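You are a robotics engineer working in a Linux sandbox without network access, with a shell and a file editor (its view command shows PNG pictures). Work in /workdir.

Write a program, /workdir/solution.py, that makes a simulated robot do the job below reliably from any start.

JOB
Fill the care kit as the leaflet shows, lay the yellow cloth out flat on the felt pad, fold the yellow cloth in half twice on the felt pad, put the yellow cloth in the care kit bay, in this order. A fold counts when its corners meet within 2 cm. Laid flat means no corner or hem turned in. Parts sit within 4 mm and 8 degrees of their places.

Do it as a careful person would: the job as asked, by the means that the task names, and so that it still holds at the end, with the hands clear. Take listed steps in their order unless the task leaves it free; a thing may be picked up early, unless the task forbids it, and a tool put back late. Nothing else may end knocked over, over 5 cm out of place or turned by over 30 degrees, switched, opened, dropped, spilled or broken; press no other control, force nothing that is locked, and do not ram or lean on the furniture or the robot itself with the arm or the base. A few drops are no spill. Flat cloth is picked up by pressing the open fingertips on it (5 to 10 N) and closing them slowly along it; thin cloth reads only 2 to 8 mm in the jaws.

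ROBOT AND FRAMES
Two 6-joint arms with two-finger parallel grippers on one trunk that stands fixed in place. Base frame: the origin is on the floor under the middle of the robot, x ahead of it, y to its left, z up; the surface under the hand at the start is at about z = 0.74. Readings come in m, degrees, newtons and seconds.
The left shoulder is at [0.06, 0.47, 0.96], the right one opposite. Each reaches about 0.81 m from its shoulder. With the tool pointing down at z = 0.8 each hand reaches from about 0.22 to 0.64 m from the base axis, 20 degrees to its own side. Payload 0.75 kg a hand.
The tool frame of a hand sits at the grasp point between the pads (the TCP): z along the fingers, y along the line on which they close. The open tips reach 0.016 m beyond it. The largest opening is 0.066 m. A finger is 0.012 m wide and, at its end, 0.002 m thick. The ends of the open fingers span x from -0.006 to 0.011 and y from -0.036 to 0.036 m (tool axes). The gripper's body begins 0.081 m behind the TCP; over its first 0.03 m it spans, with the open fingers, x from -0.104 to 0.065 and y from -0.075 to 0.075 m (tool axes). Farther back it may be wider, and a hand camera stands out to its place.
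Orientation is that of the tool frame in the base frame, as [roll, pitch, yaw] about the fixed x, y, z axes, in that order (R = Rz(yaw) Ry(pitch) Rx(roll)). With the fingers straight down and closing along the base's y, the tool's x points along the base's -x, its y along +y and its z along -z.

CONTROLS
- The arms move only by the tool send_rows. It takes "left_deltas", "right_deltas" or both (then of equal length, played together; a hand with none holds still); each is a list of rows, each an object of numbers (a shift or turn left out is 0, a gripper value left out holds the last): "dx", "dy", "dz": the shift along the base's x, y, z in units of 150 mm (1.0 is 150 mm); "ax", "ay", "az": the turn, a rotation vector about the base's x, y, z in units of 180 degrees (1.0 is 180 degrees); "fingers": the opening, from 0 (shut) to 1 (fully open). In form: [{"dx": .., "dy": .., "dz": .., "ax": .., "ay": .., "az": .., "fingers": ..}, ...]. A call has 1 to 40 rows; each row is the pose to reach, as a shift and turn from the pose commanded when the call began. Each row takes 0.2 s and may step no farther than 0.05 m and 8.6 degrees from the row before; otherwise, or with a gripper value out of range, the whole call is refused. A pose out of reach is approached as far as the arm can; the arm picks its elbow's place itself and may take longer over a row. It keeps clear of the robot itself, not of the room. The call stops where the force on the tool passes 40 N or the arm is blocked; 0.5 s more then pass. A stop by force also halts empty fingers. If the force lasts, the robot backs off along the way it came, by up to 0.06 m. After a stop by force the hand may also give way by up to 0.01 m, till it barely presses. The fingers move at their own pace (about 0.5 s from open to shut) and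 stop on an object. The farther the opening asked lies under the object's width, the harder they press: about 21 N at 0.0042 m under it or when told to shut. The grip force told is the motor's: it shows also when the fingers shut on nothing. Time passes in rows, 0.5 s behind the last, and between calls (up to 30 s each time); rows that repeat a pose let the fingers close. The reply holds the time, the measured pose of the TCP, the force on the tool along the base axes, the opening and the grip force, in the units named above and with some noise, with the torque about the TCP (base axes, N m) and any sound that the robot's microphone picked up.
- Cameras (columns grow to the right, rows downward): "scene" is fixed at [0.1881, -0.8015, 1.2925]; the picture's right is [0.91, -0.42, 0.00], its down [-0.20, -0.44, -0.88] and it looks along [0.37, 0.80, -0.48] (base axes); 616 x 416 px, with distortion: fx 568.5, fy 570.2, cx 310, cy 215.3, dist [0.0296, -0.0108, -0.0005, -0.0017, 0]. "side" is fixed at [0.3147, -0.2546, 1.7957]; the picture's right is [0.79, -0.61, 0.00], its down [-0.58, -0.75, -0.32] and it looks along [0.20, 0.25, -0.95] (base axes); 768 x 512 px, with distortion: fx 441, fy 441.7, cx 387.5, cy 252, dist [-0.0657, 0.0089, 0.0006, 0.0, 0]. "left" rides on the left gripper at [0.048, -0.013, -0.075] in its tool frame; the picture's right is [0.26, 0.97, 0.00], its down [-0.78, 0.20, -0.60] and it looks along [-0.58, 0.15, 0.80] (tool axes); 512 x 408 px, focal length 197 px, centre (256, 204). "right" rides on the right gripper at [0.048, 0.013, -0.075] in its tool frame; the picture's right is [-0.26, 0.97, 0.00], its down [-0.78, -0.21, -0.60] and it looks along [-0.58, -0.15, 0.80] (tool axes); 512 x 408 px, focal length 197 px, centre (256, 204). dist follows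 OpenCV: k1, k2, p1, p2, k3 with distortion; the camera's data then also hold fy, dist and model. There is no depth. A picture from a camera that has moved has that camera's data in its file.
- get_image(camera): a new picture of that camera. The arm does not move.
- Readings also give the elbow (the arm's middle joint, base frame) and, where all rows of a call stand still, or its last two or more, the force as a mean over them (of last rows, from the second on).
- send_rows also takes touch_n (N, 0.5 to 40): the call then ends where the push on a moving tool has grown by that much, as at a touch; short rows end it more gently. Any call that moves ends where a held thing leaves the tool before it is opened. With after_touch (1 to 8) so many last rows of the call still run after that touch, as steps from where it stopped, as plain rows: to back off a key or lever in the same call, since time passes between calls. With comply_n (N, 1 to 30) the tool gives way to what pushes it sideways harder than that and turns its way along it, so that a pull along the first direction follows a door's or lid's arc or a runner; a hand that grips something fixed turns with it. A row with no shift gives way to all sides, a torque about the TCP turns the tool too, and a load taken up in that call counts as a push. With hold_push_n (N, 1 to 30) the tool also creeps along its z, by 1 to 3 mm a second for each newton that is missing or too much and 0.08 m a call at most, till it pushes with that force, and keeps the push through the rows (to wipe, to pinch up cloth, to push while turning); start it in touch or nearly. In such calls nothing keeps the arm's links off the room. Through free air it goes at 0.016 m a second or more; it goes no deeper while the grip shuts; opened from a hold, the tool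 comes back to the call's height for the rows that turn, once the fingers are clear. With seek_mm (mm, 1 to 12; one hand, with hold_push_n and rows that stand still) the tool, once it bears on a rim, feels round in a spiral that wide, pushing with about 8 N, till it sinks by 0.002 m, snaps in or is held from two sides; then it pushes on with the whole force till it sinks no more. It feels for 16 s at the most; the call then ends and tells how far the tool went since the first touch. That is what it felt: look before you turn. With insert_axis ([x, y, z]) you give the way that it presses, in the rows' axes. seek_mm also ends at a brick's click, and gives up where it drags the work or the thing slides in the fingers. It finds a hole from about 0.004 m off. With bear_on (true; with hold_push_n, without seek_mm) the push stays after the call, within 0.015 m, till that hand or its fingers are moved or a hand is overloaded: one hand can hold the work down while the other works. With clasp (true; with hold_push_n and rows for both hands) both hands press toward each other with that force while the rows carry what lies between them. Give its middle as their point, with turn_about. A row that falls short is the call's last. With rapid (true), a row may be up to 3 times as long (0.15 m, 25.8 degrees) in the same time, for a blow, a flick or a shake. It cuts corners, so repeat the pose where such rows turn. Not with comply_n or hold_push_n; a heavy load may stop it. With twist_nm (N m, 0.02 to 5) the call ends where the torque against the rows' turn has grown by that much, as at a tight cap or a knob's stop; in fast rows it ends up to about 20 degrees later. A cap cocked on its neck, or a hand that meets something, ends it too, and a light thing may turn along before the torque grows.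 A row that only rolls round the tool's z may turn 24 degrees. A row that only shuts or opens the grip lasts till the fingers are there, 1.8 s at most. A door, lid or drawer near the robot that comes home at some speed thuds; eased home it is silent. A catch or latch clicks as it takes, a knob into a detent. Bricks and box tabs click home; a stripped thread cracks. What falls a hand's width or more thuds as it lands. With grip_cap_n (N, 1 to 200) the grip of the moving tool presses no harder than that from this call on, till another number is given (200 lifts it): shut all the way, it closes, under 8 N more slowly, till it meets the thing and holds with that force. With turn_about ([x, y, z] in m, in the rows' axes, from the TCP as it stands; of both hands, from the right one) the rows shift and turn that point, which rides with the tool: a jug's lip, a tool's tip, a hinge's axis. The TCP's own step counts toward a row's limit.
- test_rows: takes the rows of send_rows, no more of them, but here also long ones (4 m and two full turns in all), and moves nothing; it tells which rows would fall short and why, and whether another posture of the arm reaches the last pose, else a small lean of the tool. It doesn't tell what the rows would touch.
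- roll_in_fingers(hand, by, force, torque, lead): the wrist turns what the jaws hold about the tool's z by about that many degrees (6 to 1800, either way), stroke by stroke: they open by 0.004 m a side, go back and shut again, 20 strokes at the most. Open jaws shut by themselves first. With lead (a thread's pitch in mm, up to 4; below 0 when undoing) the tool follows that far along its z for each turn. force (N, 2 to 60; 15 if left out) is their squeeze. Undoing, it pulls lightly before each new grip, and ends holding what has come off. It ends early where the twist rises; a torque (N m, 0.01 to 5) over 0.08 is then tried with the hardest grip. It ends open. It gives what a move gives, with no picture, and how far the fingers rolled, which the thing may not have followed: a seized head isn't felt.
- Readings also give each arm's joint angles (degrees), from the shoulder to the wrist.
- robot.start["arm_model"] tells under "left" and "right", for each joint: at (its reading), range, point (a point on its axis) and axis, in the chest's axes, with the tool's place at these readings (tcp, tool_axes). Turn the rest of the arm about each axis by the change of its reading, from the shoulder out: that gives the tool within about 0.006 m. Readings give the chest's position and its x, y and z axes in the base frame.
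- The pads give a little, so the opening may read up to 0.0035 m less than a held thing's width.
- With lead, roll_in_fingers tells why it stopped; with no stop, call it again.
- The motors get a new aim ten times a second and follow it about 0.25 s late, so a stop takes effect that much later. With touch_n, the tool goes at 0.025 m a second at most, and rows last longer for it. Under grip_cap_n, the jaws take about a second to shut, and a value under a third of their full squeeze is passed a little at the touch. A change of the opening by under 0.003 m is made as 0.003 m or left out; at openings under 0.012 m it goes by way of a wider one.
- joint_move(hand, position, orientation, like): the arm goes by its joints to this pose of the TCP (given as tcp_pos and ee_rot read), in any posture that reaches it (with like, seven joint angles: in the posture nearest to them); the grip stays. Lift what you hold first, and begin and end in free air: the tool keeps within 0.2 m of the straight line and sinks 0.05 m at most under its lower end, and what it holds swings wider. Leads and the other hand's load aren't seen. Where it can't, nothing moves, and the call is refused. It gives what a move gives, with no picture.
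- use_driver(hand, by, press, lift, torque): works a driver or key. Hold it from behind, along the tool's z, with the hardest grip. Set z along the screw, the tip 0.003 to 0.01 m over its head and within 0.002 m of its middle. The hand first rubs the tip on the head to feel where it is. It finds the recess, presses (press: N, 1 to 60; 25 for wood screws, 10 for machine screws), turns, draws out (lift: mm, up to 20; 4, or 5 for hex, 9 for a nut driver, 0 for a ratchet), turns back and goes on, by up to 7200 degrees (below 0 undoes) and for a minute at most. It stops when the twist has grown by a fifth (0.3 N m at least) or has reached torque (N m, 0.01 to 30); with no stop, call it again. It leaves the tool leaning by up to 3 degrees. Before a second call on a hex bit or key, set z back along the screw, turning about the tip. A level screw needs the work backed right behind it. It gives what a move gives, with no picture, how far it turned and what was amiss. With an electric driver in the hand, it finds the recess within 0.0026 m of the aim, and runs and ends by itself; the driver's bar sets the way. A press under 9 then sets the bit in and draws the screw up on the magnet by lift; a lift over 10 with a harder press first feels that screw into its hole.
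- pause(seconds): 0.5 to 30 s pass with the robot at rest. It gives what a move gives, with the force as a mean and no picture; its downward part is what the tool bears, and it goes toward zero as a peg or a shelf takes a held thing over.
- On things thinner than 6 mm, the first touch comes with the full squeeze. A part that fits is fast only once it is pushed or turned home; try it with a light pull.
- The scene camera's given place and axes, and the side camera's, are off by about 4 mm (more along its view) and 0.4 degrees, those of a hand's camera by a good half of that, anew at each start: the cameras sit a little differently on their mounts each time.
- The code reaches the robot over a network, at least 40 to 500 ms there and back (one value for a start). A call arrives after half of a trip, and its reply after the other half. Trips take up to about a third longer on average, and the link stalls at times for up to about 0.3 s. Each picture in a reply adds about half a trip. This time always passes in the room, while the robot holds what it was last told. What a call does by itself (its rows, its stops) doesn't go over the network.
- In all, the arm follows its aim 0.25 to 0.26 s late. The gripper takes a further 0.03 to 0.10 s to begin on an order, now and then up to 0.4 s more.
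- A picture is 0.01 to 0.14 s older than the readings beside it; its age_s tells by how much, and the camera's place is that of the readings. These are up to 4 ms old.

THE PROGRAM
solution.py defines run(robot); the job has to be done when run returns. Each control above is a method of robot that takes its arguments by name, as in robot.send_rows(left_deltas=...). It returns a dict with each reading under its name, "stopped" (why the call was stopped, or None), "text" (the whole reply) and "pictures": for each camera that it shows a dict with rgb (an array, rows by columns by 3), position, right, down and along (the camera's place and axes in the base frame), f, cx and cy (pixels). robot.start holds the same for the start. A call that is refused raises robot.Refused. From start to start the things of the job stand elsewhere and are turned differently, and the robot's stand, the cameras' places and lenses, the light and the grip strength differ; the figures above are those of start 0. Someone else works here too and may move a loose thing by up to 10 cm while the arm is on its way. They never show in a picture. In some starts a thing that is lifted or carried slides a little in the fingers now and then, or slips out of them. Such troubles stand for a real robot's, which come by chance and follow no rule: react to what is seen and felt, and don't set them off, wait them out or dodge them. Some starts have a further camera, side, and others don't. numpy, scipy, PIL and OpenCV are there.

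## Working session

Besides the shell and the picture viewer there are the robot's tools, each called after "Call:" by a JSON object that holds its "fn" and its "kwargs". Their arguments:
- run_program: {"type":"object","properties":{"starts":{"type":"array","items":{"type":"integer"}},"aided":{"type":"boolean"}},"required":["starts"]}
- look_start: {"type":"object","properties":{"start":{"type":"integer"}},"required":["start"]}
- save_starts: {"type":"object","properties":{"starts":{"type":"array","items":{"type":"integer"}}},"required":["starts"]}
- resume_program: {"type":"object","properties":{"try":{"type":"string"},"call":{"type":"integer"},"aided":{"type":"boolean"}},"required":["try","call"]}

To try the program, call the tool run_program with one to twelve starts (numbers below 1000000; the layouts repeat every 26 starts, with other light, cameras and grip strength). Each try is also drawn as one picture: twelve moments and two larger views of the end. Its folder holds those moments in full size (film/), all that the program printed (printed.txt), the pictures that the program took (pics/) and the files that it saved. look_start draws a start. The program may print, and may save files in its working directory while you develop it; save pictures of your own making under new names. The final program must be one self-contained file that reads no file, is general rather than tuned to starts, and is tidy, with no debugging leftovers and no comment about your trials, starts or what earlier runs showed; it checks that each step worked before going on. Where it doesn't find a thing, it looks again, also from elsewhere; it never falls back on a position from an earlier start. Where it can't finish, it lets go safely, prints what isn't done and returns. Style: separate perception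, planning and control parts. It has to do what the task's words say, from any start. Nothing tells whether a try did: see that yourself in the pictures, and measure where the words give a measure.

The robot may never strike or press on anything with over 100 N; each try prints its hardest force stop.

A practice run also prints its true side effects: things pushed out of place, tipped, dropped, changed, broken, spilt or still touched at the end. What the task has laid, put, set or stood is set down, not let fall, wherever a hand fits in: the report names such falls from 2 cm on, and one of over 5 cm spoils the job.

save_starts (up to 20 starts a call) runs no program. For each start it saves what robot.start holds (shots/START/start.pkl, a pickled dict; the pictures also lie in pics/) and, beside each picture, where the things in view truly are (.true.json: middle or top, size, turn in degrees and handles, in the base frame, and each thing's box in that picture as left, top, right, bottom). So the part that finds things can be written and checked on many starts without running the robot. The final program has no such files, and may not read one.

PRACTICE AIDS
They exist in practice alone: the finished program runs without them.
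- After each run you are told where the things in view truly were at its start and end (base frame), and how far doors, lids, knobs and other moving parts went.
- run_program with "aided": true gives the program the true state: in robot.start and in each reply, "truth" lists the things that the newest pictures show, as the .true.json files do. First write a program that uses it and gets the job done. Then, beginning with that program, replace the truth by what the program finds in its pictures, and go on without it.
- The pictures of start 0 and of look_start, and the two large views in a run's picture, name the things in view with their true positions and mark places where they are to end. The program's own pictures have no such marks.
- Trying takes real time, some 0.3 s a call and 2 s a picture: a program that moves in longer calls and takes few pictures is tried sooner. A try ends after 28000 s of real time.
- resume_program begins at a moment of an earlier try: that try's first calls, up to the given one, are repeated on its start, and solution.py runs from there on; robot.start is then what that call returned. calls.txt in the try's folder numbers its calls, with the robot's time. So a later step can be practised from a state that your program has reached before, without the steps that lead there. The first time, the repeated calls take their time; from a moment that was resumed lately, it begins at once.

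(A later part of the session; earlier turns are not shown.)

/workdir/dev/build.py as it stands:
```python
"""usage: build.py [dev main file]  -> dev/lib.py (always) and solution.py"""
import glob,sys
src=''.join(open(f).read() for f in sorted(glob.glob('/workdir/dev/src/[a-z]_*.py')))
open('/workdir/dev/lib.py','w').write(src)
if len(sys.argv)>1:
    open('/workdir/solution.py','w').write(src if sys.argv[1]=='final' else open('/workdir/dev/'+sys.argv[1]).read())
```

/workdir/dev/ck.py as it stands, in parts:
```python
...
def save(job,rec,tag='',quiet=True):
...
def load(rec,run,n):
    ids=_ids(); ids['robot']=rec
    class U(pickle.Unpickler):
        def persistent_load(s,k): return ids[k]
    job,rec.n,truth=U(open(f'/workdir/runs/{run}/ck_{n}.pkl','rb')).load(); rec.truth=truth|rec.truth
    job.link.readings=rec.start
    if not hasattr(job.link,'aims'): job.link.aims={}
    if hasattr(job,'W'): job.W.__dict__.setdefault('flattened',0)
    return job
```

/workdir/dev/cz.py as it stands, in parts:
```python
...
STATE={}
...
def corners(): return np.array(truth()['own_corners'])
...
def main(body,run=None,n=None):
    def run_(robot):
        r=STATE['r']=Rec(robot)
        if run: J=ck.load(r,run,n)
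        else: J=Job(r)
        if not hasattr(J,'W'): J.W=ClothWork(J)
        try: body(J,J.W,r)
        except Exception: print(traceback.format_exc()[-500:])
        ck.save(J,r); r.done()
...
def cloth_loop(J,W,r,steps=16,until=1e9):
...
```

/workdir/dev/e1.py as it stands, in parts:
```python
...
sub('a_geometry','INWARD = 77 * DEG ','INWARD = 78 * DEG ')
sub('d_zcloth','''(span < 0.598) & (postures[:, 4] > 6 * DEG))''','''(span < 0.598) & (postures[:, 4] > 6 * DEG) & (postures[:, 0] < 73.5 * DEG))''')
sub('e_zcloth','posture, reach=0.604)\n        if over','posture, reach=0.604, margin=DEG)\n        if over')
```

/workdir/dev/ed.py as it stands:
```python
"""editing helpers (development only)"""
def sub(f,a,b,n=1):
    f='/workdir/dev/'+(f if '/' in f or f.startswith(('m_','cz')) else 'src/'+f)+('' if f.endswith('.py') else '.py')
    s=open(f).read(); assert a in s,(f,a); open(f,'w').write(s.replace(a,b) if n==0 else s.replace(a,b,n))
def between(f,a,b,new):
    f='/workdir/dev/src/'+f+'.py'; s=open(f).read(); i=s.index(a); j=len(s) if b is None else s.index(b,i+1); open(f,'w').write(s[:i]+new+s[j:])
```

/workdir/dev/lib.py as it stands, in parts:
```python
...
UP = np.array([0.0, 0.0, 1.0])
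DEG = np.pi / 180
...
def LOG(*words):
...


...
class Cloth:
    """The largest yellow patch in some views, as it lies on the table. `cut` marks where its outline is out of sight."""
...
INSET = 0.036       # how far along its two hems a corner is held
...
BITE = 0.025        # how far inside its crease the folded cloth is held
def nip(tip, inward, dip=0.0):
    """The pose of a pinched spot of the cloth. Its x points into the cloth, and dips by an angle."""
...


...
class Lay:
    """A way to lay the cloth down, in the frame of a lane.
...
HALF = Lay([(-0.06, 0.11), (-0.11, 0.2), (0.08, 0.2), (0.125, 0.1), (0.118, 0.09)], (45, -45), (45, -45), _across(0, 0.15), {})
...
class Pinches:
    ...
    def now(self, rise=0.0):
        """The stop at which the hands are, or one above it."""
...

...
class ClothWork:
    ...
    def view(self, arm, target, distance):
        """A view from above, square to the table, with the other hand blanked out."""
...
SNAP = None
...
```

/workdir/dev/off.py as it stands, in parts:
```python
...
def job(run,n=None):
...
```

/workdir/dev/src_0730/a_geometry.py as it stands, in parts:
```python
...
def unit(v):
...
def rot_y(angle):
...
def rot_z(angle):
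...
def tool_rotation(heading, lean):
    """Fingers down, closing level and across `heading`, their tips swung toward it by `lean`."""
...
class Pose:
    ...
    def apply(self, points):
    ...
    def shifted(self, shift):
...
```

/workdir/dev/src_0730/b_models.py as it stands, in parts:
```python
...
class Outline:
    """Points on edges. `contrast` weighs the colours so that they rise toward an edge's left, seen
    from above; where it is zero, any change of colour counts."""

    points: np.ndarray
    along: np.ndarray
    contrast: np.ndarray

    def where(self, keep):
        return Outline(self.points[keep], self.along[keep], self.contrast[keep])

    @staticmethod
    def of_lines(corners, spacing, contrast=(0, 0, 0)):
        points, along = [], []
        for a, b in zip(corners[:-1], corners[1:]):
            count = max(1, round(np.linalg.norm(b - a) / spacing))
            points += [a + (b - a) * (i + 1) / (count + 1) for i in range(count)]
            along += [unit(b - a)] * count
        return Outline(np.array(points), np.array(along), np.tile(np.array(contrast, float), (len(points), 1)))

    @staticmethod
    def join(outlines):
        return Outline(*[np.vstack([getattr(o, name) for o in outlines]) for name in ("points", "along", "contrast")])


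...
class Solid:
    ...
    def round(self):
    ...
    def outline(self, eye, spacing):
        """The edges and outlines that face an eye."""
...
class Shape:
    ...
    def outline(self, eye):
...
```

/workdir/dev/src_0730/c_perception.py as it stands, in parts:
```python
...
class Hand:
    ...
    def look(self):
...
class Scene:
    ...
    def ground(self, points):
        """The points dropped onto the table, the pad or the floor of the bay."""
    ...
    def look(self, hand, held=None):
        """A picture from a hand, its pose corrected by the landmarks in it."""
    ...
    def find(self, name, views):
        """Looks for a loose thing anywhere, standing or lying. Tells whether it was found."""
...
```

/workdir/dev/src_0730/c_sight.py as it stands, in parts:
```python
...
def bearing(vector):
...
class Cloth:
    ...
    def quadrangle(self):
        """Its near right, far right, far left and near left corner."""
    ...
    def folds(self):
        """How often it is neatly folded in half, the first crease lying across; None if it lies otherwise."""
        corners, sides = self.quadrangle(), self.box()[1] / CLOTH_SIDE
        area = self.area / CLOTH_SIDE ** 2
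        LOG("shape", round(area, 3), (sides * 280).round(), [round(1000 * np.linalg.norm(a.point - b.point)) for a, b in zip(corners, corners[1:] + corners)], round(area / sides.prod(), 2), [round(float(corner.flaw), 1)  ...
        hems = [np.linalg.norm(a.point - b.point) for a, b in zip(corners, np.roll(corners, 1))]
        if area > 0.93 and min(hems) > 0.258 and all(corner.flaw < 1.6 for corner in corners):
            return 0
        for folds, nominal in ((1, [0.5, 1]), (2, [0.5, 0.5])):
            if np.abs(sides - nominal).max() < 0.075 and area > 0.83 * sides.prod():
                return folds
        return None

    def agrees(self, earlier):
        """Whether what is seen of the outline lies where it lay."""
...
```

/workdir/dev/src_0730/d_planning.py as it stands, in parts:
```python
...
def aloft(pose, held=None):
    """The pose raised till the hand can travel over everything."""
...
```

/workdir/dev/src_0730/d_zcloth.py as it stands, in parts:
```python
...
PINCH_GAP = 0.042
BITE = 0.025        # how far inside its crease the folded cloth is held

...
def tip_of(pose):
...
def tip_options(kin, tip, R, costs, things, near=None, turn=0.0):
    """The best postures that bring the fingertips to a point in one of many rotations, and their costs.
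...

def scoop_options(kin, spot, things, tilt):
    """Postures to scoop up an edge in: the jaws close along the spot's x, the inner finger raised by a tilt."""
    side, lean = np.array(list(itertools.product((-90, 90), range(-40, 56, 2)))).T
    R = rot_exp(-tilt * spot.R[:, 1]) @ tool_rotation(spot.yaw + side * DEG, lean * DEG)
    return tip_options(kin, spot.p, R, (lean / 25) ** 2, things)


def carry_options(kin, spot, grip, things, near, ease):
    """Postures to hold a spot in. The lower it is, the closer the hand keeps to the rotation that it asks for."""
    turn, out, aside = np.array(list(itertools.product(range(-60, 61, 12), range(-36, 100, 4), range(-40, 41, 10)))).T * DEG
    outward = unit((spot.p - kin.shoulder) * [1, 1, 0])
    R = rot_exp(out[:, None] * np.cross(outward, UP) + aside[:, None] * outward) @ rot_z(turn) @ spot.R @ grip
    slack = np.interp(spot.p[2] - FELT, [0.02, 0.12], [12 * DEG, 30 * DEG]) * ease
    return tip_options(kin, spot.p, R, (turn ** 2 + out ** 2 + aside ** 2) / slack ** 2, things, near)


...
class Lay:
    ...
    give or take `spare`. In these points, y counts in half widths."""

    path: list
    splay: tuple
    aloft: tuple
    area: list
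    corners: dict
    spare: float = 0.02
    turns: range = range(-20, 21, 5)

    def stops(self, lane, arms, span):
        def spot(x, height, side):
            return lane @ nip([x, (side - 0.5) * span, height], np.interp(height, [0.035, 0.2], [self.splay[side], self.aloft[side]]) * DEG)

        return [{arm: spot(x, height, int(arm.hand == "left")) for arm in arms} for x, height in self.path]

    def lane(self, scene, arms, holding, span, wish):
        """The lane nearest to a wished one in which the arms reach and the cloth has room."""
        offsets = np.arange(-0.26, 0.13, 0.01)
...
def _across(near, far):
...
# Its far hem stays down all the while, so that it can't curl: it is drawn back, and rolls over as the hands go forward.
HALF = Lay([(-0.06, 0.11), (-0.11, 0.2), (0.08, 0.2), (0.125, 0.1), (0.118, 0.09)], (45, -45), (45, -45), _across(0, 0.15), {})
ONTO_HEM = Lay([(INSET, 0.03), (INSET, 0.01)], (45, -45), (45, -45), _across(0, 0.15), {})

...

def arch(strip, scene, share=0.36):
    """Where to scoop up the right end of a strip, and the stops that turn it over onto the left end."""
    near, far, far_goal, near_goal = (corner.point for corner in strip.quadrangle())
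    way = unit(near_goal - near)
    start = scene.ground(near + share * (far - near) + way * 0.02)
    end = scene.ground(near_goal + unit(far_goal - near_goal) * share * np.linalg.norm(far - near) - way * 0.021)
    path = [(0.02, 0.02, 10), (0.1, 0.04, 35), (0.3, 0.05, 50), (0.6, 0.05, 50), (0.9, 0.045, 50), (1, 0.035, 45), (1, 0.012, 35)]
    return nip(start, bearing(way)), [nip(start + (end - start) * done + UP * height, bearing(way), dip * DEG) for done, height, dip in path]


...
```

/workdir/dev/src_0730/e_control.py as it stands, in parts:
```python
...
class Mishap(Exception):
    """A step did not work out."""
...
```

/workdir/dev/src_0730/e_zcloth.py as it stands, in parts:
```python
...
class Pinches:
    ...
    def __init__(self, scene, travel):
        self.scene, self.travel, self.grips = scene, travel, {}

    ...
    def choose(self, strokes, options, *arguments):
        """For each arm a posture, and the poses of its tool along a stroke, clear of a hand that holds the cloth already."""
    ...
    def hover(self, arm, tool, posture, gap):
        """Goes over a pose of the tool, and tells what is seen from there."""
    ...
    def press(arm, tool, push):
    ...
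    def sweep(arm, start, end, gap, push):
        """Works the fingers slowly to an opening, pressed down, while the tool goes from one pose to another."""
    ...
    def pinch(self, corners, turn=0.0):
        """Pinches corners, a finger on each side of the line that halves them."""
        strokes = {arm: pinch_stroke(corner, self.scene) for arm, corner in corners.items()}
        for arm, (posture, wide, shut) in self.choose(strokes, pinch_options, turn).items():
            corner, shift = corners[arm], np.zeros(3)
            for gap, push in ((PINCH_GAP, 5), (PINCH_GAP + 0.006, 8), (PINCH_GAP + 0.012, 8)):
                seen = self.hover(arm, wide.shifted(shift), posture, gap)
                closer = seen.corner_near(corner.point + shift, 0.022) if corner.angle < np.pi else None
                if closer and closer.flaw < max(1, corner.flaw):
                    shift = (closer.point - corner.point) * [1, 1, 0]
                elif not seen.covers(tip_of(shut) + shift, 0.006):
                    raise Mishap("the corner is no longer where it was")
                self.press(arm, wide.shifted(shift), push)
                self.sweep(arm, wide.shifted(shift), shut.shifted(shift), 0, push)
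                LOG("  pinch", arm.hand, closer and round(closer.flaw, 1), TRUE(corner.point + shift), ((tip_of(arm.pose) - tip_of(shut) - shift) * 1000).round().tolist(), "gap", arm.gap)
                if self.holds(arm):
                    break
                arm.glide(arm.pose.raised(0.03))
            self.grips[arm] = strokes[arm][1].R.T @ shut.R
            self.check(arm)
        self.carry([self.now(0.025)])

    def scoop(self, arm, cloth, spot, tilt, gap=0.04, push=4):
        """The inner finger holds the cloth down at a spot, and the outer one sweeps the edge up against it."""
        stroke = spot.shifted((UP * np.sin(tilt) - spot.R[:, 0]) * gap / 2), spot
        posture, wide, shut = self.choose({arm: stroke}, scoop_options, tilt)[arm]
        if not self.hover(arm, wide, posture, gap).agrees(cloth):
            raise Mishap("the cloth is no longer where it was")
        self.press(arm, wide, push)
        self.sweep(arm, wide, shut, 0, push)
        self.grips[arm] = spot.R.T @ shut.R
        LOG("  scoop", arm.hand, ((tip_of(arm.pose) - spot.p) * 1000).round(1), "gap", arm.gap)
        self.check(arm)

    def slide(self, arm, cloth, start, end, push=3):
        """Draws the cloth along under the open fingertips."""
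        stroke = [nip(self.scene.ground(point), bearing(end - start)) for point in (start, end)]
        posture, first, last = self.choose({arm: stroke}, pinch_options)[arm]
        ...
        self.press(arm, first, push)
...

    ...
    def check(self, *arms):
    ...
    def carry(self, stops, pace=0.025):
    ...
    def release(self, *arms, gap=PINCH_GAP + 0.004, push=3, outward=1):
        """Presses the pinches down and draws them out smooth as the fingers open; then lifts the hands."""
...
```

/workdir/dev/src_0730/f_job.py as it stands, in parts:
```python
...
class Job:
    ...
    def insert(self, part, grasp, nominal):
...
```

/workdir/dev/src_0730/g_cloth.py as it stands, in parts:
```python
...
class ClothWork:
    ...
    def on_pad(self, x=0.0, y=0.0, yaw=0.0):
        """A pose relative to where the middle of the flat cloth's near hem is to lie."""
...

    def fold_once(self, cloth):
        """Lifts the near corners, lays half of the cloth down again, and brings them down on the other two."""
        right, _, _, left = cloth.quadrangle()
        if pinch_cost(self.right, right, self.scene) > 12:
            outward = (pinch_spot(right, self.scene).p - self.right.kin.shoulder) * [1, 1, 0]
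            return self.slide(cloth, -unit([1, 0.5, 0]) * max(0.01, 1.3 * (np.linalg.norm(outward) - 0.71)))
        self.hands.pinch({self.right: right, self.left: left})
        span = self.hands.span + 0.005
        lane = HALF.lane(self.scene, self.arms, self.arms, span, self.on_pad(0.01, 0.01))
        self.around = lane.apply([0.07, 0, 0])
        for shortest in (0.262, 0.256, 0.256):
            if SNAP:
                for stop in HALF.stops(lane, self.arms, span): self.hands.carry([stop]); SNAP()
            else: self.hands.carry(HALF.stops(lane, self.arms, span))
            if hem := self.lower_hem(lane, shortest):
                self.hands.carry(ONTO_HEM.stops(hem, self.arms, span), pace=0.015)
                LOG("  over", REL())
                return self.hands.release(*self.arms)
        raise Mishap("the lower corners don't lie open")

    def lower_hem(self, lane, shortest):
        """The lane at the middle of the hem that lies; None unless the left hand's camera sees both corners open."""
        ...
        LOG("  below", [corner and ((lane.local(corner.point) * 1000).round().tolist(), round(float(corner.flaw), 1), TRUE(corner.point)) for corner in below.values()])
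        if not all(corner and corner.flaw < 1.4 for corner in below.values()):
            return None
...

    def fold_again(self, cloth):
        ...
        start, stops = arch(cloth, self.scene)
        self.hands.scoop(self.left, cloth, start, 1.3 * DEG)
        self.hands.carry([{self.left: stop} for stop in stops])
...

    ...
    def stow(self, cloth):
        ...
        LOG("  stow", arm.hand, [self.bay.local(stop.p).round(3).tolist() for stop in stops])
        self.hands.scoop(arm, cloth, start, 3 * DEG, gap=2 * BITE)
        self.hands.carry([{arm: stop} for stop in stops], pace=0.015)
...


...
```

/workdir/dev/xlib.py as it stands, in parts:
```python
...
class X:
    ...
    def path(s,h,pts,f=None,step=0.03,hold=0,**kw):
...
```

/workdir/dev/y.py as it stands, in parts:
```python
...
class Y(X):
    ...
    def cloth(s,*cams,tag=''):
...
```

```bash
cd /workdir/dev; cat > e.py <<'E'
from ed import *
between('d_zcloth','def scoop_options','def carry_options','''def scoop_options(kin, spot, things, tilt):
    """Postures to scoop up an edge in: the jaws close about along the spot's x, the inner finger raised by a tilt."""
    side, skew, lean = np.array(list(itertools.product((-90, 90), range(-25, 26, 5), range(-40, 56, 2)))).T
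    closing = rot_z(spot.yaw + skew * DEG)
    R = closing @ rot_y(-tilt) @ tool_rotation(side * DEG, lean * DEG)
    return tip_options(kin, spot.p, R, (skew / 7) ** 2 + (lean / 25) ** 2, things)


''')
between('e_zcloth','    def scoop(','    def slide(','''    def scoop(self, cloth, spots, layers, gap=0.04, push=4):
        """The inner finger holds the cloth down at a spot, and the outer one sweeps the edge up against it."""
        tilt = layers * 0.7 * DEG
        strokes = {arm: (spot.shifted((UP * np.sin(tilt) - spot.R[:, 0]) * gap / 2), spot) for arm, spot in spots.items()}
        for arm, (posture, wide, shut) in self.choose(strokes, scoop_options, tilt).items():
            wide = shut.shifted(np.sign(shut.R[:, 1] @ spots[arm].R[:, 0]) * shut.R[:, 1] * [-1, -1, 1] * gap / 2)
            if not self.hover(arm, wide, posture, gap).agrees(cloth):
                raise Mishap("the cloth is no longer where it was")
            self.press(arm, wide, push)
            self.sweep(arm, wide, shut, 0, push)
            self.grips[arm], self.least[arm] = spots[arm].R.T @ shut.R, 0.001 * (layers - 1) - 0.0001
            LOG("  scoop", arm.hand, ((tip_of(arm.pose) - spots[arm].p) * 1000).round(1), "gap", arm.gap)
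            self.check(arm)

''')
sub('e_zcloth','self.scene, self.travel, self.grips = scene, travel, {}','self.scene, self.travel, self.grips, self.least = scene, travel, {}, {}')
sub('e_zcloth','''    @staticmethod
    def holds(arm):
        return 0.001 < arm.gap < 0.018''','''    def holds(self, arm):
        return self.least[arm] < arm.gap < 0.018''')
sub('e_zcloth','            corner, shift = corners[arm], np.zeros(3)\n','            corner, shift, self.least[arm] = corners[arm], np.zeros(3), 0.001\n')
sub('d_zcloth','''    turns: range = range(-20, 21, 5)
''','''    turns: range = range(-20, 21, 5)
    dip: float = 0
''')
sub('d_zcloth','''            return lane @ nip([x, (side - 0.5) * span, height], np.interp(height, [0.035, 0.2], [self.splay[side], self.aloft[side]]) * DEG)
''','''            inward = np.interp(height, [0.035, 0.2], [self.splay[side], self.aloft[side]])
            return lane @ nip([x, (side - 0.5) * span, height], inward * DEG, self.dip * DEG)
''')
sub('d_zcloth','''(0.118, 0.09)], (45, -45), (45, -45), _across(0, 0.15), {})
ONTO_HEM = Lay([(INSET, 0.03), (INSET, 0.01)], (45, -45), (45, -45), _across(0, 0.15), {})''','''(0.11, 0.09)], (0, 0), (0, 0), _across(0, 0.15), {})
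ONTO_HEM = Lay([(HEM_BITE + 0.012, 0.03), (HEM_BITE, 0.01)], (0, 0), (0, 0), _across(0, 0.15), {}, dip=-30)''')
sub('d_zcloth','BITE = 0.025 ','HEM_BITE = 0.02     # how far inside its hem the flat cloth is held\nBITE = 0.025 ')
between('g_cloth','    def fold_once','    def lower_hem','''    def fold_once(self, cloth):
        """Lifts the near hem, lays half of the cloth down again, and brings the hem down on the other one."""
        spots = hem_spots(cloth, self.scene)
        self.hands.scoop(cloth, dict(zip((self.right, self.left), spots)), 1)
        span = np.linalg.norm(spots[1].p - spots[0].p)
        lane = HALF.lane(self.scene, self.arms, self.arms, span, self.on_pad(0.01, 0.01))
        self.around = lane.apply([0.07, 0, 0])
        self.hands.carry([self.hands.now(0.025)]); SNAP()
        for shortest in (0.262, 0.256, 0.256):
            if SNAP:
                for stop in HALF.stops(lane, self.arms, span): self.hands.carry([stop]); SNAP()
            else: self.hands.carry(HALF.stops(lane, self.arms, span))
            if hem := self.lower_hem(lane, shortest):
                self.hands.carry(ONTO_HEM.stops(hem, self.arms, span), pace=0.015)
                SNAP()
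                self.hands.release(*self.arms, gap=0.03)
                SNAP()
                return
        raise Mishap("the lower corners don't lie open")

''')
sub('g_cloth','corner.flaw < 1.4 for corner in below','corner.flaw < 2.2 for corner in below')
sub('g_cloth','self.hands.scoop(self.left, cloth, start, 1.3 * DEG)','self.hands.scoop(cloth, {self.left: start}, 2)')
sub('g_cloth','self.hands.scoop(arm, cloth, start, 3 * DEG, gap=2 * BITE)','self.hands.scoop(cloth, {arm: start}, 4, gap=2 * BITE)')
sub('d_zcloth','def arch(','''def hem_spots(cloth, scene, inset=0.042):
    """Where the right and the left hand scoop up the near hem."""
    right, _, _, left = (corner.point for corner in cloth.quadrangle())
    along = unit((left - right) * [1, 1, 0])
    inward, spots = np.cross(along, UP), []
    for point in (right + along * inset, left - along * inset):
        abreast = cloth.outline[np.abs((cloth.outline - point) @ along) < 0.003]
        spots.append(nip(scene.ground(point + inward * (((abreast - point) @ inward).min() + HEM_BITE)), bearing(inward)))
    return spots


def arch(''')
sub('ck','x','x') if 0 else 0
s=open('ck.py').read().replace("job.W.__dict__.setdefault('flattened',0)","job.W.__dict__.setdefault('flattened',0); job.W.hands.__dict__.setdefault('least',{})")
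open('ck.py','w').write(s)
E
PYTHONPATH=. python e.py
cat > m_r.py <<'E'
import sys; sys.path.insert(0,'/workdir/dev')
from cz import *
def snap():
    r=STATE['r']; t=r.tag; r.tag='snap'; r.get_image(camera='scene'); r.tag=t; LOG('  snap',(corners()*1000).round().astype(int).tolist(),r.last['left_finger_gap'],r.last['right_finger_gap'])
lib.SNAP=snap
def body(J,W,r):
    cloth_loop(J,W,r,4,1e9)
run=main(body,'auto')
E
cat > e2.py <<'E'
from ed import *
sub('cz',"        if run: J=ck.load(r,run,n)","        if run=='auto': J=ck.load(r,*ck.find(robot.start))\n        elif run: J=ck.load(r,run,n)")
E
PYTHONPATH=. python e2.py; head -3 ../runs/102_start0/calls.txt; grep -E "^ *14[2-4]" ../runs/102_start0/calls.txt | cut -c1-200; grep -n -B1 -A1 "fold_once" ../runs/102_start{0,4,5,6,13}/log.txt | cut -c1-200
```

```text
1 1.9 s joint_move
2 3.3 s joint_move
3 3.3 s get_image
142 229.2 s send_rows
143 230.2 s pause
144 231.8 s joint_move
../runs/102_start0/log.txt-46-shape 0.987 [282. 279.] [281, 273, 266, 270] 0.98 [0.3, 0.6, 1.5, 0.4] [[-5, 4], [3, 0], [3, 13], [-4, 4]] (1.0, [[0, 0, 0], [-15, 260, -9], [-274, 270, -9], [-273, 1, -9
../runs/102_start0/log.txt:47:[145] t=232 fold_once
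../runs/102_start0/log.txt-48-  choose 0.8 [[58.0, 64.0, 44.0, -7.0, 51.0, 18.0], [28.0, 33.0, 104.0, 0.0, 43.0, -14.0]]
--
../runs/102_start4/log.txt-63-shape 0.98 [279. 284.] [270, 265, 278, 267] 0.97 [0.4, 1.1, 0.8, 0.5] [[2, 1], [12, 0], [6, -1], [5, 3]] (0.97, [[0, 0, 0], [-275, 27, -3], [-307, -235, -3], [-48, -262, 
../runs/102_start4/log.txt:64:[196] t=397 fold_once
../runs/102_start4/log.txt-65-  choose 6.1 [[61.0, 66.0, 50.0, -22.0, 20.0, 28.0], [18.0, 34.0, 103.0, 0.0, 43.0, -31.0]]
--
../runs/102_start5/log.txt-50-shape 0.983 [282. 279.] [275, 279, 276, 272] 0.98 [0.4, 0.6, 0.7, 0.8] [[1, -7], [2, -6], [7, -4], [2, 0]] (0.99, [[0, 0, 0], [271, -9, 6], [260, -286, 0], [-13, -265, 3]
../runs/102_start5/log.txt:51:[159] t=266 fold_once
../runs/102_start5/log.txt-52-  choose 0.9 [[58.0, 64.0, 45.0, -9.0, 48.0, 20.0], [27.0, 34.0, 102.0, 0.0, 44.0, -24.0]]
--
../runs/102_start6/log.txt-78-shape 0.967 [284. 276.] [267, 277, 270, 273] 0.97 [0.4, 0.8, 0.5, 0.3] [[-2, -4], [-2, -3], [0, 3], [-4, 1]] (0.98, [[0, 0, 0], [-267, 5, -2], [-272, -263, -2], [-6, -271
../runs/102_start6/log.txt:79:[225] t=474 fold_once
../runs/102_start6/log.txt-80-  choose 0.6 [[55.0, 61.0, 49.0, -2.0, 56.0, 9.0], [32.0, 32.0, 106.0, 3.0, 34.0, -14.0]]
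--
../runs/102_start13/log.txt-44-shape 0.967 [285. 276.] [274, 263, 277, 272] 0.96 [0.3, 0.4, 0.5, 0.7] [[1, -3], [5, -6], [4, -7], [3, 0]] (0.98, [[0, 0, 0], [51, 260, -9], [-217, 319, -6], [-264, 54, 
../runs/102_start13/log.txt:45:[137] t=227 fold_once
../runs/102_start13/log.txt-46-  choose 3.8 [[57.0, 67.0, 47.0, -24.0, 25.0, 32.0], [20.0, 42.0, 85.0, 0.0, 52.0, -38.0]]
```

```bash
cd /workdir/dev; cat >> ck.py <<'E'
def find(start,cands):
    def t(run,n): return float([l for l in open(f'/workdir/runs/{run}/calls.txt') if l.split()[0]==str(n)][0].split()[1])
    return min(cands,key=lambda c:abs(t(*c)-start['clock']))
E
cat > e2.py <<'E'
from ed import *
sub('cz',"if run=='auto': J=ck.load(r,*ck.find(robot.start))","if isinstance(run,list): J=ck.load(r,*ck.find(robot.start,run))")
sub('m_r',"'auto'","[('102_start0',143),('102_start13',133),('102_start5',157),('102_start6',221),('102_start4',192)]")
E
PYTHONPATH=. python e2.py; python build.py m_r.py; cat off.py; cat > t.py <<'E'
from off import *
import lib
lib.LOG=print
for run,n in [('102_start0',143),('102_start13',133),('102_start5',157),('102_start6',221),('102_start4',192)]:
    J,L=job(run,n); W=J.W; W.hands.least={}
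    e=[e for e in L['log'] if e['n']>n][0]
    c=Cloth([view(J,e)],J.scene); sp=hem_spots(c,J.scene); print(run,[s.p.round(3) for s in sp],round(sp[0].yaw/DEG))
    try: W.hands.choose({a:(s,s) for a,s in zip((J.right,J.left),sp)},scoop_options,.01)
    except Mishap as e: print(e)
E
PYTHONPATH=.:$PYTHONPATH python t.py
```

```text
"""offline views of a logged run (development only)"""
import sys; sys.path.insert(0,'/workdir/dev')
import pickle,glob,numpy as np,lib,ck
from lib import *
class Fake:
    Refused=Exception
    def __init__(s,start): s.start=start; s.truth={}; s.n=0
def job(run,n=None):
    D=pickle.load(open(f'/workdir/runs/{run}/log.pkl','rb'))
    ns=sorted(int(f.split('_')[-1][:-4]) for f in glob.glob(f'/workdir/runs/{run}/ck_*.pkl'))
    k=ns[-1] if n is None else ([m for m in ns if m<=n] or ns[:1])[-1]
    return ck.load(Fake(D['start']),run,k),D['log']
def view(J,e):
    J.link.readings=e['read']; arm=J.left if e['cam']=='left' else J.right
    v=View(e['pic'],arm.camera,arm.gain); v.hide_fingers(arm.pose,arm.gap); return v
def K(e): return np.array(e['truth']['yellow cloth']['own_corners'])
Traceback (most recent call last):
  File "/workdir/dev/t.py", line 6, in <module>
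    e=[e for e in L['log'] if e['n']>n][0]
                  ~^^^^^^^
TypeError: list indices must be integers or slices, not str
```

```bash
cd /workdir/dev; sed -i "s/L\['log'\]/L/" t.py; PYTHONPATH=.:$PYTHONPATH python t.py
```

```text
102_start0 [array([0.411, 0.084, 0.743]), array([0.41 , 0.269, 0.743])] 0
  choose 2.2 [[53.0, 66.0, 41.0, 17.0, 54.0, -45.0], [24.0, 29.0, 114.0, 20.0, 33.0, 98.0]]
102_start13 [array([0.466, 0.123, 0.743]), array([0.499, 0.307, 0.743])] -10
  choose 6.1 [[52.0, 67.0, 49.0, 33.0, 23.0, -43.0], [23.0, 40.0, 90.0, -5.0, 51.0, -74.0]]
102_start5 [array([0.409, 0.086, 0.743]), array([0.419, 0.272, 0.743])] -4
  choose 1.9 [[54.0, 65.0, 43.0, 15.0, 52.0, -40.0], [24.0, 30.0, 110.0, 16.0, 36.0, 98.0]]
102_start6 [array([0.407, 0.038, 0.743]), array([0.41 , 0.228, 0.743])] -1
  choose 1.4 [[54.0, 63.0, 45.0, 7.0, 63.0, -38.0], [29.0, 32.0, 109.0, 18.0, 35.0, 104.0]]
102_start4 [array([0.421, 0.157, 0.743]), array([0.443, 0.339, 0.743])] -7
  choose 10.9 [[58.0, 66.0, 51.0, 23.0, 17.0, -29.0], [21.0, 32.0, 107.0, -6.0, 42.0, -72.0]]
```

Call:
{"fn": "resume_program", "kwargs": {"try": "102_start0", "call": 143, "aided": true}}

```text
start 0: the program ran to its end; ended at 369 s after 81 calls; force stops 0; side effects: none; picture: runs/105_start0/film.png
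truly, at the start (base frame, m): care kit tray middle [0.501, -0.112, 0.753], turned -95.0 degrees; small oil bottle middle [0.746, -0.207, 0.783], turned -114.0 degrees; beeswax tin middle [0.707, -0.355, 0.752], turned -89.0 degrees; round wax dauber middle [0.672, -0.287, 0.776], turned -94.0 degrees; cork rubbing block middle [0.628, -0.389, 0.756], turned -110.0 degrees; cream filler stick middle [0.456, -0.35, 0.774], turned -77.0 degrees; orange filler stick middle [0.485, -0.291, 0.774], turned -77.0 degrees; red filler stick middle [0.496, -0.34, 0.774], turned -77.0 degrees; black filler stick middle [0.444, -0.301, 0.774], turned -77.0 degrees; yellow cloth middle [0.54, 0.24, 0.763], its own corners [[0.505, 0.229, 0.744], [0.56, 0.159, 0.744], [0.48, 0.21, 0.769], [0.612, 0.332, 0.748]], 20% lying open; felt pad top [0.555, 0.215, 0.743], turned -90.0 degrees; care kit bay top [0.448, -0.107, 0.746], turned -95.0 degrees; wax stick block middle [0.47, -0.32, 0.749], turned -77.0 degrees
truly, at the end (base frame, m): care kit tray middle [0.501, -0.112, 0.753], turned -95.0 degrees; small oil bottle middle [0.746, -0.207, 0.783], turned -114.0 degrees; beeswax tin middle [0.707, -0.355, 0.752], turned -89.0 degrees; round wax dauber middle [0.672, -0.287, 0.776], turned -94.0 degrees; cork rubbing block middle [0.628, -0.389, 0.756], turned -110.0 degrees; cream filler stick middle [0.456, -0.35, 0.774], turned -77.0 degrees; orange filler stick middle [0.485, -0.291, 0.774], turned -77.0 degrees; red filler stick middle [0.496, -0.34, 0.774], turned -77.0 degrees; black filler stick middle [0.444, -0.301, 0.774], turned -77.0 degrees; yellow cloth middle [0.42, 0.168, 0.745], its own corners [[0.539, 0.031, 0.759], [0.556, 0.281, 0.744], [0.284, 0.305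, 0.746], [0.285, 0.033, 0.741]], 96% lying open; felt pad top [0.555, 0.215, 0.743], turned -90.0 degrees; care kit bay top [0.448, -0.107, 0.746], turned -95.0 degrees; wax stick block middle [0.47, -0.32, 0.749], turned -77.0 degrees
real 297 sim 369.0 calls 224 pics 12
```

```bash
cd /workdir; cut -c1-250 runs/105*/log.txt
```

```text
shape 0.988 [282. 279.] [281, 273, 266, 270] 0.98 [0.3, 0.5, 1.6, 0.4] [[-5, 4], [3, 0], [3, 13], [-4, 4]] (1.0, [[0, 0, 0], [-15, 260, -9], [-274, 270, -9], [-273, 1, -9]], [259, 261, 269, 273, 366, 385])
  choose 0.8 [[58.0, 64.0, 44.0, -7.0, 51.0, 18.0], [28.0, 33.0, 104.0, 0.0, 43.0, -14.0]]
  pinch right 0.2 [-26, -17, -17] [-1.0, 3.0, 2.0] gap 0.0024
  pinch left 0.5 [-21, 28, -19] [2.0, 0.0, 1.0] gap 0.0028
[159] t=254 lay_flat
lane [0.3   0.169 0.743] 0 2.4
  span 0.202
lane [0.3   0.169 0.743] 0 2.4
ck 171
shape 0.903 [280. 276.] [254, 271, 260, 268] 0.92 [0.3, 0.6, 1.6, 0.4] [[-4, 5], [2, 1], [1, 16], [-1, 3]] (0.91, [[0, 0, 0], [1, 256, -9], [-257, 273, -5], [-249, 3, -11]], [249, 256, 259, 270, 356, 375])
[175] t=284 slide
  slide [0.317 0.169 0.744] [-0.082  0.     0.   ] 0
  choose 1.2 [[56.0, 29.0, 116.0, -20.0, 31.0, -102.0]]
ck 183
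shape 0.921 [281. 276.] [260, 272, 261, 271] 0.93 [0.2, 0.7, 1.3, 0.3] [[-3, 5], [3, 1], [1, 17], [-1, 4]] (0.93, [[0, 0, 0], [-4, 256, -10], [-263, 273, -6], [-253, 1, -12]], [253, 256, 260, 272, 356, 379])
  choose 0.9 [[66.0, 54.0, 65.0, -8.0, 42.0, 21.0], [38.0, 22.0, 129.0, 1.0, 26.0, -10.0]]
  pinch right 0.5 [-24, -17, -18] [-2.0, 2.0, 3.0] gap 0.0026
  pinch left 0.8 [-16, 19, -22] [2.0, -1.0, 2.0] gap 0.0024
[198] t=322 lay_flat
lane [0.3   0.159 0.743] 0 2.5
  span 0.196
lane [0.3   0.169 0.743] 0 2.4
ck 211
shape 0.921 [282. 275.] [253, 264, 281, 269] 0.93 [0.3, 0.5, 0.6, 0.3] [[-4, 6], [1, -1], [8, 12], [-3, 5]] (0.94, [[0, 0, 0], [23, 249, -11], [-246, 277, -10], [-248, 6, -12]], [248, 250, 270, 271, 364, 371])
[215] t=355 slide
  slide [0.319 0.17  0.744] [-0.083  0.     0.   ] -2
  choose 1.2 [[55.0, 29.0, 116.0, -20.0, 31.0, -103.0]]
ck 223
ck 224
```

```bash
cd /workdir/dev; cat > e2.py <<'E'
from ed import *
sub('c_sight',"all(corner.flaw < 1.6 for corner in corners)","all(corner.flaw < (2.1 if area > 0.965 else 1.6) for corner in corners)")
sub('m_r',"    cloth_loop(J,W,r,4,1e9)","    W.stage=0; W.fold_once(W.look(W.around,.4)); ck.save(J,r); cloth_loop(J,W,r,3,1e9)")
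E
PYTHONPATH=. python e2.py; python build.py m_r.py
```

```text
(no output)
```

Call:
{"fn": "resume_program", "kwargs": {"try": "102_start0", "call": 143, "aided": true}}

```text
start 0: the program ran to its end; ended at 611 s after 206 calls; force stops 0; side effects: none; picture: runs/106_start0/film.png
truly, at the start (base frame, m): care kit tray middle [0.501, -0.112, 0.753], turned -95.0 degrees; small oil bottle middle [0.746, -0.207, 0.783], turned -114.0 degrees; beeswax tin middle [0.707, -0.355, 0.752], turned -89.0 degrees; round wax dauber middle [0.672, -0.287, 0.776], turned -94.0 degrees; cork rubbing block middle [0.628, -0.389, 0.756], turned -110.0 degrees; cream filler stick middle [0.456, -0.35, 0.774], turned -77.0 degrees; orange filler stick middle [0.485, -0.291, 0.774], turned -77.0 degrees; red filler stick middle [0.496, -0.34, 0.774], turned -77.0 degrees; black filler stick middle [0.444, -0.301, 0.774], turned -77.0 degrees; yellow cloth middle [0.54, 0.24, 0.763], its own corners [[0.505, 0.229, 0.744], [0.56, 0.159, 0.744], [0.48, 0.21, 0.769], [0.612, 0.332, 0.748]], 20% lying open; felt pad top [0.555, 0.215, 0.743], turned -90.0 degrees; care kit bay top [0.448, -0.107, 0.746], turned -95.0 degrees; wax stick block middle [0.47, -0.32, 0.749], turned -77.0 degrees
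truly, at the end (base frame, m): care kit tray middle [0.501, -0.112, 0.753], turned -95.0 degrees; small oil bottle middle [0.746, -0.207, 0.783], turned -114.0 degrees; beeswax tin middle [0.707, -0.355, 0.752], turned -89.0 degrees; round wax dauber middle [0.672, -0.287, 0.776], turned -94.0 degrees; cork rubbing block middle [0.628, -0.389, 0.756], turned -110.0 degrees; cream filler stick middle [0.456, -0.35, 0.774], turned -77.0 degrees; orange filler stick middle [0.485, -0.291, 0.774], turned -77.0 degrees; red filler stick middle [0.496, -0.34, 0.774], turned -77.0 degrees; black filler stick middle [0.444, -0.301, 0.774], turned -77.0 degrees; yellow cloth middle [0.438, 0.165, 0.745], its own corners [[0.565, 0.026, 0.755], [0.568, 0.269, 0.744], [0.302, 0.301, 0.741], [0.303, 0.03, 0.746]], 97% lying open; felt pad top [0.555, 0.215, 0.743], turned -90.0 degrees; care kit bay top [0.448, -0.107, 0.746], turned -95.0 degrees; wax stick block middle [0.47, -0.32, 0.749], turned -77.0 degrees
real 769 sim 611.1 calls 349 pics 46
```

```bash
cd /workdir; cut -c1-250 runs/106*/log.txt
```

```text
[147] t=234 fold_once
  choose 2.1 [[53.0, 65.0, 43.0, 17.0, 54.0, -45.0], [24.0, 29.0, 113.0, 20.0, 33.0, 98.0]]
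  scoop right [-4.1  5.6  3.6] gap 0.0016
  scoop left [ 0.1 -3.5  2.4] gap 0.0044
lane [0.4   0.199 0.743] 0 0.0
  snap [[666, 35, 753], [653, 296, 744], [405, 301, 766], [415, 56, 790]] 0.0018 0.0016
  snap [[553, 45, 753], [553, 304, 744], [343, 330, 847], [345, 73, 870]] 0.0018 0.0016
  snap [[424, 50, 754], [416, 310, 744], [296, 329, 938], [300, 75, 957]] 0.0018 0.0016
  snap [[427, 50, 746], [422, 308, 744], [489, 329, 941], [472, 70, 949]] 0.0018 0.0016
  snap [[427, 50, 748], [423, 308, 744], [534, 330, 845], [509, 73, 844]] 0.0018 0.0016
  snap [[427, 50, 748], [423, 308, 744], [516, 330, 832], [493, 75, 833]] 0.0018 0.0016
[173] t=271 lower_hem
   reg left tray r0 sup 0.75 n 66 chi 1.6
  below [([-6.0, 133.0, -3.0], 0.7, [-29, 25, -4]), ([-4.0, -175.0, -3.0], 2.3, [-32, -25, -8])]
  snap [[427, 50, 747], [423, 308, 744], [355, 324, 850], [346, 74, 871]] 0.0018 0.0016
  snap [[416, 49, 754], [411, 309, 744], [307, 322, 936], [299, 71, 956]] 0.0018 0.0016
  snap [[419, 48, 745], [414, 308, 744], [502, 320, 939], [471, 71, 947]] 0.0018 0.0016
  snap [[419, 48, 746], [415, 308, 744], [547, 320, 841], [514, 71, 847]] 0.0018 0.0016
  snap [[419, 48, 746], [415, 308, 744], [529, 323, 828], [505, 70, 837]] 0.0018 0.0016
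[188] t=301 lower_hem
  below [([-14.0, 133.0, -3.0], 0.8, [-29, 24, -4]), ([-8.0, -185.0, -3.0], 2.6, [-28, -34, -6])]
  snap [[419, 48, 746], [415, 308, 744], [345, 325, 853], [343, 73, 867]] 0.0012 0.0016
  snap [[411, 48, 755], [403, 308, 744], [288, 321, 941], [296, 70, 954]] 0.0012 0.0016
  snap [[415, 48, 748], [407, 307, 744], [476, 324, 944], [474, 70, 950]] 0.0012 0.0016
  snap [[415, 48, 748], [411, 306, 744], [525, 323, 848], [513, 72, 852]] 0.0012 0.0016
  snap [[415, 48, 748], [411, 306, 744], [516, 325, 835], [501, 70, 840]] 0.0012 0.0016
[203] t=332 lower_hem
  below [([-17.0, 130.0, -3.0], 0.7, [-28, 24, -4]), ([-13.0, -162.0, -3.0], 1.4, [-29, -10, -8])]
  snap [[415, 48, 747], [412, 306, 744], [403, 310, 759], [401, 57, 768]] 0.0012 0.0016
  snap [[395, 49, 749], [399, 308, 744], [375, 308, 758], [403, 44, 747]] 0.03 0.0304
ck 217
shape 0.402 [141. 294.] [141, 290, 74, 287] 0.76 [0.4, 0.6, 0.6, 0.3] [[-29, 0], [104, 19], [42, 37], [-8, 28]] (0.41, [[0, 0, 0], [4, 259, -5], [-20, 259, 9], [8, -5, -2]], [10, 28, 259, 260, 264, 266])
  choose 1.5 [[46.0, 55.0, 59.0, 0.0, 66.0, -33.0]]
  pinch left None [33, 7, -8] [0.0, -1.0, 2.0] gap 0.0022
[228] t=379 take_lowest
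lane [ 0.29 -0.01  0.74] 77 0.8
  tip [ 0.04 -0.01 -0.  ] 1.9 0.1
lane [ 0.29 -0.01  0.74] 77 0.8
  tip [ 0.06  0.07 -0.  ] 0.7 0.2
  choose 0.4 [[71.0, 60.0, 51.0, -4.0, 58.0, 19.0]]
  pinch right 0.6 [-35, -46, -11] [1.0, 1.0, 9.0] gap 0.003
[248] t=424 take_apex
lane [0.33  0.189 0.743] 0 0.0
  span 0.281
lane [0.33  0.189 0.743] 0 0.0
  choose 5.5 [[38.0, 44.0, 81.0, -2.0, 51.0, -158.0]]
  by rows refused: it found no way there; nothing moved [ 31.  31.  52.   2. 101.  20.] [ 35.  34.  86.   0.  80. -69.]
   reg left tray r0 sup 0.66 n 57 chi 2.6
  pinch left 0.2 [14, -10, -8] [1.0, 2.0, 2.0] gap 0.003
[273] t=474 take_neighbour
lane [0.389 0.039 0.743] 55 0.3
  span 0.167
lane [0.389 0.029 0.743] 55 0.4
   reg right pad r0 sup 0.75 n 71 chi 0.9
  choose 2.5 [[71.0, 66.0, 43.0, -30.0, 58.0, 71.0]]
   reg right tray r0 sup 0.66 n 46 chi 1.8
  pinch right 0.4 [-25, 0, -12] [-3.0, 3.0, 4.0] gap 0.0022
[293] t=510 lay_flat
lane [0.299 0.169 0.743] 0 2.4
  span 0.205
lane [0.299 0.169 0.743] 0 2.4
ck 305
shape 0.927 [280. 278.] [254, 249, 257, 272] 0.93 [0.3, 1.0, inf, 0.4] [[-4, 3], [5, 0], [-4, 23], [-2, 3]] (0.94, [[0, 0, 0], [13, 226, -19], [-245, 265, -22], [-245, -7, -18]], [227, 246, 261, 272, 348, 362])
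[309] t=542 slide
  slide [0.32  0.171 0.744] [-0.085  0.     0.   ] 0
  choose 1.2 [[55.0, 29.0, 116.0, -20.0, 31.0, -103.0]]
ck 318
shape 0.951 [281. 276.] [269, 252, 269, 272] 0.96 [0.4, 0.6, 1.0, 0.4] [[-4, 3], [3, 2], [2, 17], [-1, 5]] (0.96, [[0, 0, 0], [4, 237, -12], [-261, 269, -15], [-262, -2, -10]], [237, 262, 267, 271, 358, 375])
  choose 0.5 [[66.0, 54.0, 64.0, -6.0, 47.0, 21.0], [38.0, 24.0, 125.0, 0.0, 32.0, -4.0]]
  pinch right 0.6 [-20, -24, -19] [0.0, 3.0, 3.0] gap 0.0028
  pinch left 0.6 [-20, 18, -1] [3.0, -2.0, 1.0] gap 0.003
[335] t=582 lay_flat
lane [0.299 0.159 0.743] 0 2.5
  span 0.198
lane [0.299 0.169 0.743] 0 2.4
ck 348
ck 349
```

```bash
cd /workdir/dev; cat raw.py; python - <<'E'
import pickle
L=pickle.load(open('/workdir/runs/106_start0/log.pkl','rb'))['log']
print([(e['n'],e['cam'][0],e['tag'][:6]) for e in L][:40])
E
```

```text
"""raw pictures by call number or tag: raw.py run sel,sel cols [width]"""
import sys; from common import *
runs=sorted(glob.glob('/workdir/runs/*'))[-1:] if sys.argv[1]=='last' else sum([sorted(glob.glob(f"/workdir/runs/{r}"+("" if "start" in r else "*"))) for r in sys.argv[1].split(',')],[])
w=int(sys.argv[4]) if len(sys.argv)>4 else 400; ims=[]
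for r in runs:
  for e in pickle.load(open(r+'/log.pkl','rb'))['log']:
    if str(e['n']) in sys.argv[2].split(',') or e['tag'] in sys.argv[2].split(','):
        im=e['pic']['rgb']
        if os.environ.get('CROP'): im=eval('im['+os.environ['CROP']+']')
        im=cv2.resize(im,(w,w*im.shape[0]//im.shape[1]),interpolation=cv2.INTER_AREA); cv2.putText(im,f"{os.path.basename(r).replace('start','')} {e['n']} {e['cam']} {e['tag']}",(4,14),0,.45,(255,0,0),1); ims.append(im)
h=max(i.shape[0] for i in ims); ims=[np.pad(i,((0,h-i.shape[0]),(0,0),(0,0))) for i in ims]
b=sheet(ims,int(sys.argv[3]))
if os.environ.get('ADD'):
    a=cv2.imread('/workdir/view/a.png')[...,::-1]; b=np.vstack([np.pad(i,((0,0),(0,max(a.shape[1],b.shape[1])-i.shape[1]),(0,0))) for i in (a,b)])
save('a',b)
[(145, 'l', ''), (147, 'l', ''), (150, 'r', 'fold_o'), (158, 'l', 'fold_o'), (163, 's', 'snap'), (165, 's', 'snap'), (167, 's', 'snap'), (169, 's', 'snap'), (171, 's', 'snap'), (173, 's', 'snap'), (175, 'l', 'lower_'), (177, 'l', 'lower_'), (180, 's', 'snap'), (182, 's', 'snap'), (184, 's', 'snap'), (186, 's', 'snap'), (188, 's', 'snap'), (190, 'l', 'lower_'), (192, 'l', 'lower_'), (195, 's', 'snap'), (197, 's', 'snap'), (199, 's', 'snap'), (201, 's', 'snap'), (203, 's', 'snap'), (205, 'l', 'lower_'), (207, 'l', 'lower_'), (210, 's', 'snap'), (216, 's', 'snap'), (221, 'l', 'lower_'), (224, 'l', 'lower_'), (234, 'r', 'take_l'), (240, 'r', 'take_l'), (243, 'r', 'take_l'), (254, 's', 'hang'), (264, 'l', 'take_a'), (269, 'l', 'take_a'), (277, 's', 'hang'), (286, 'r', 'take_n'), (289, 'r', 'take_n'), (296, 's', 'hang')]
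```

```bash
cd /workdir/dev; CROP="0:260,200:616" python raw.py 106 163,165,167,169,171,173,210,216 4 400; ADD=1 python raw.py 106 175,177,205,207,221,158 4 400
```

```text
(no output)
```

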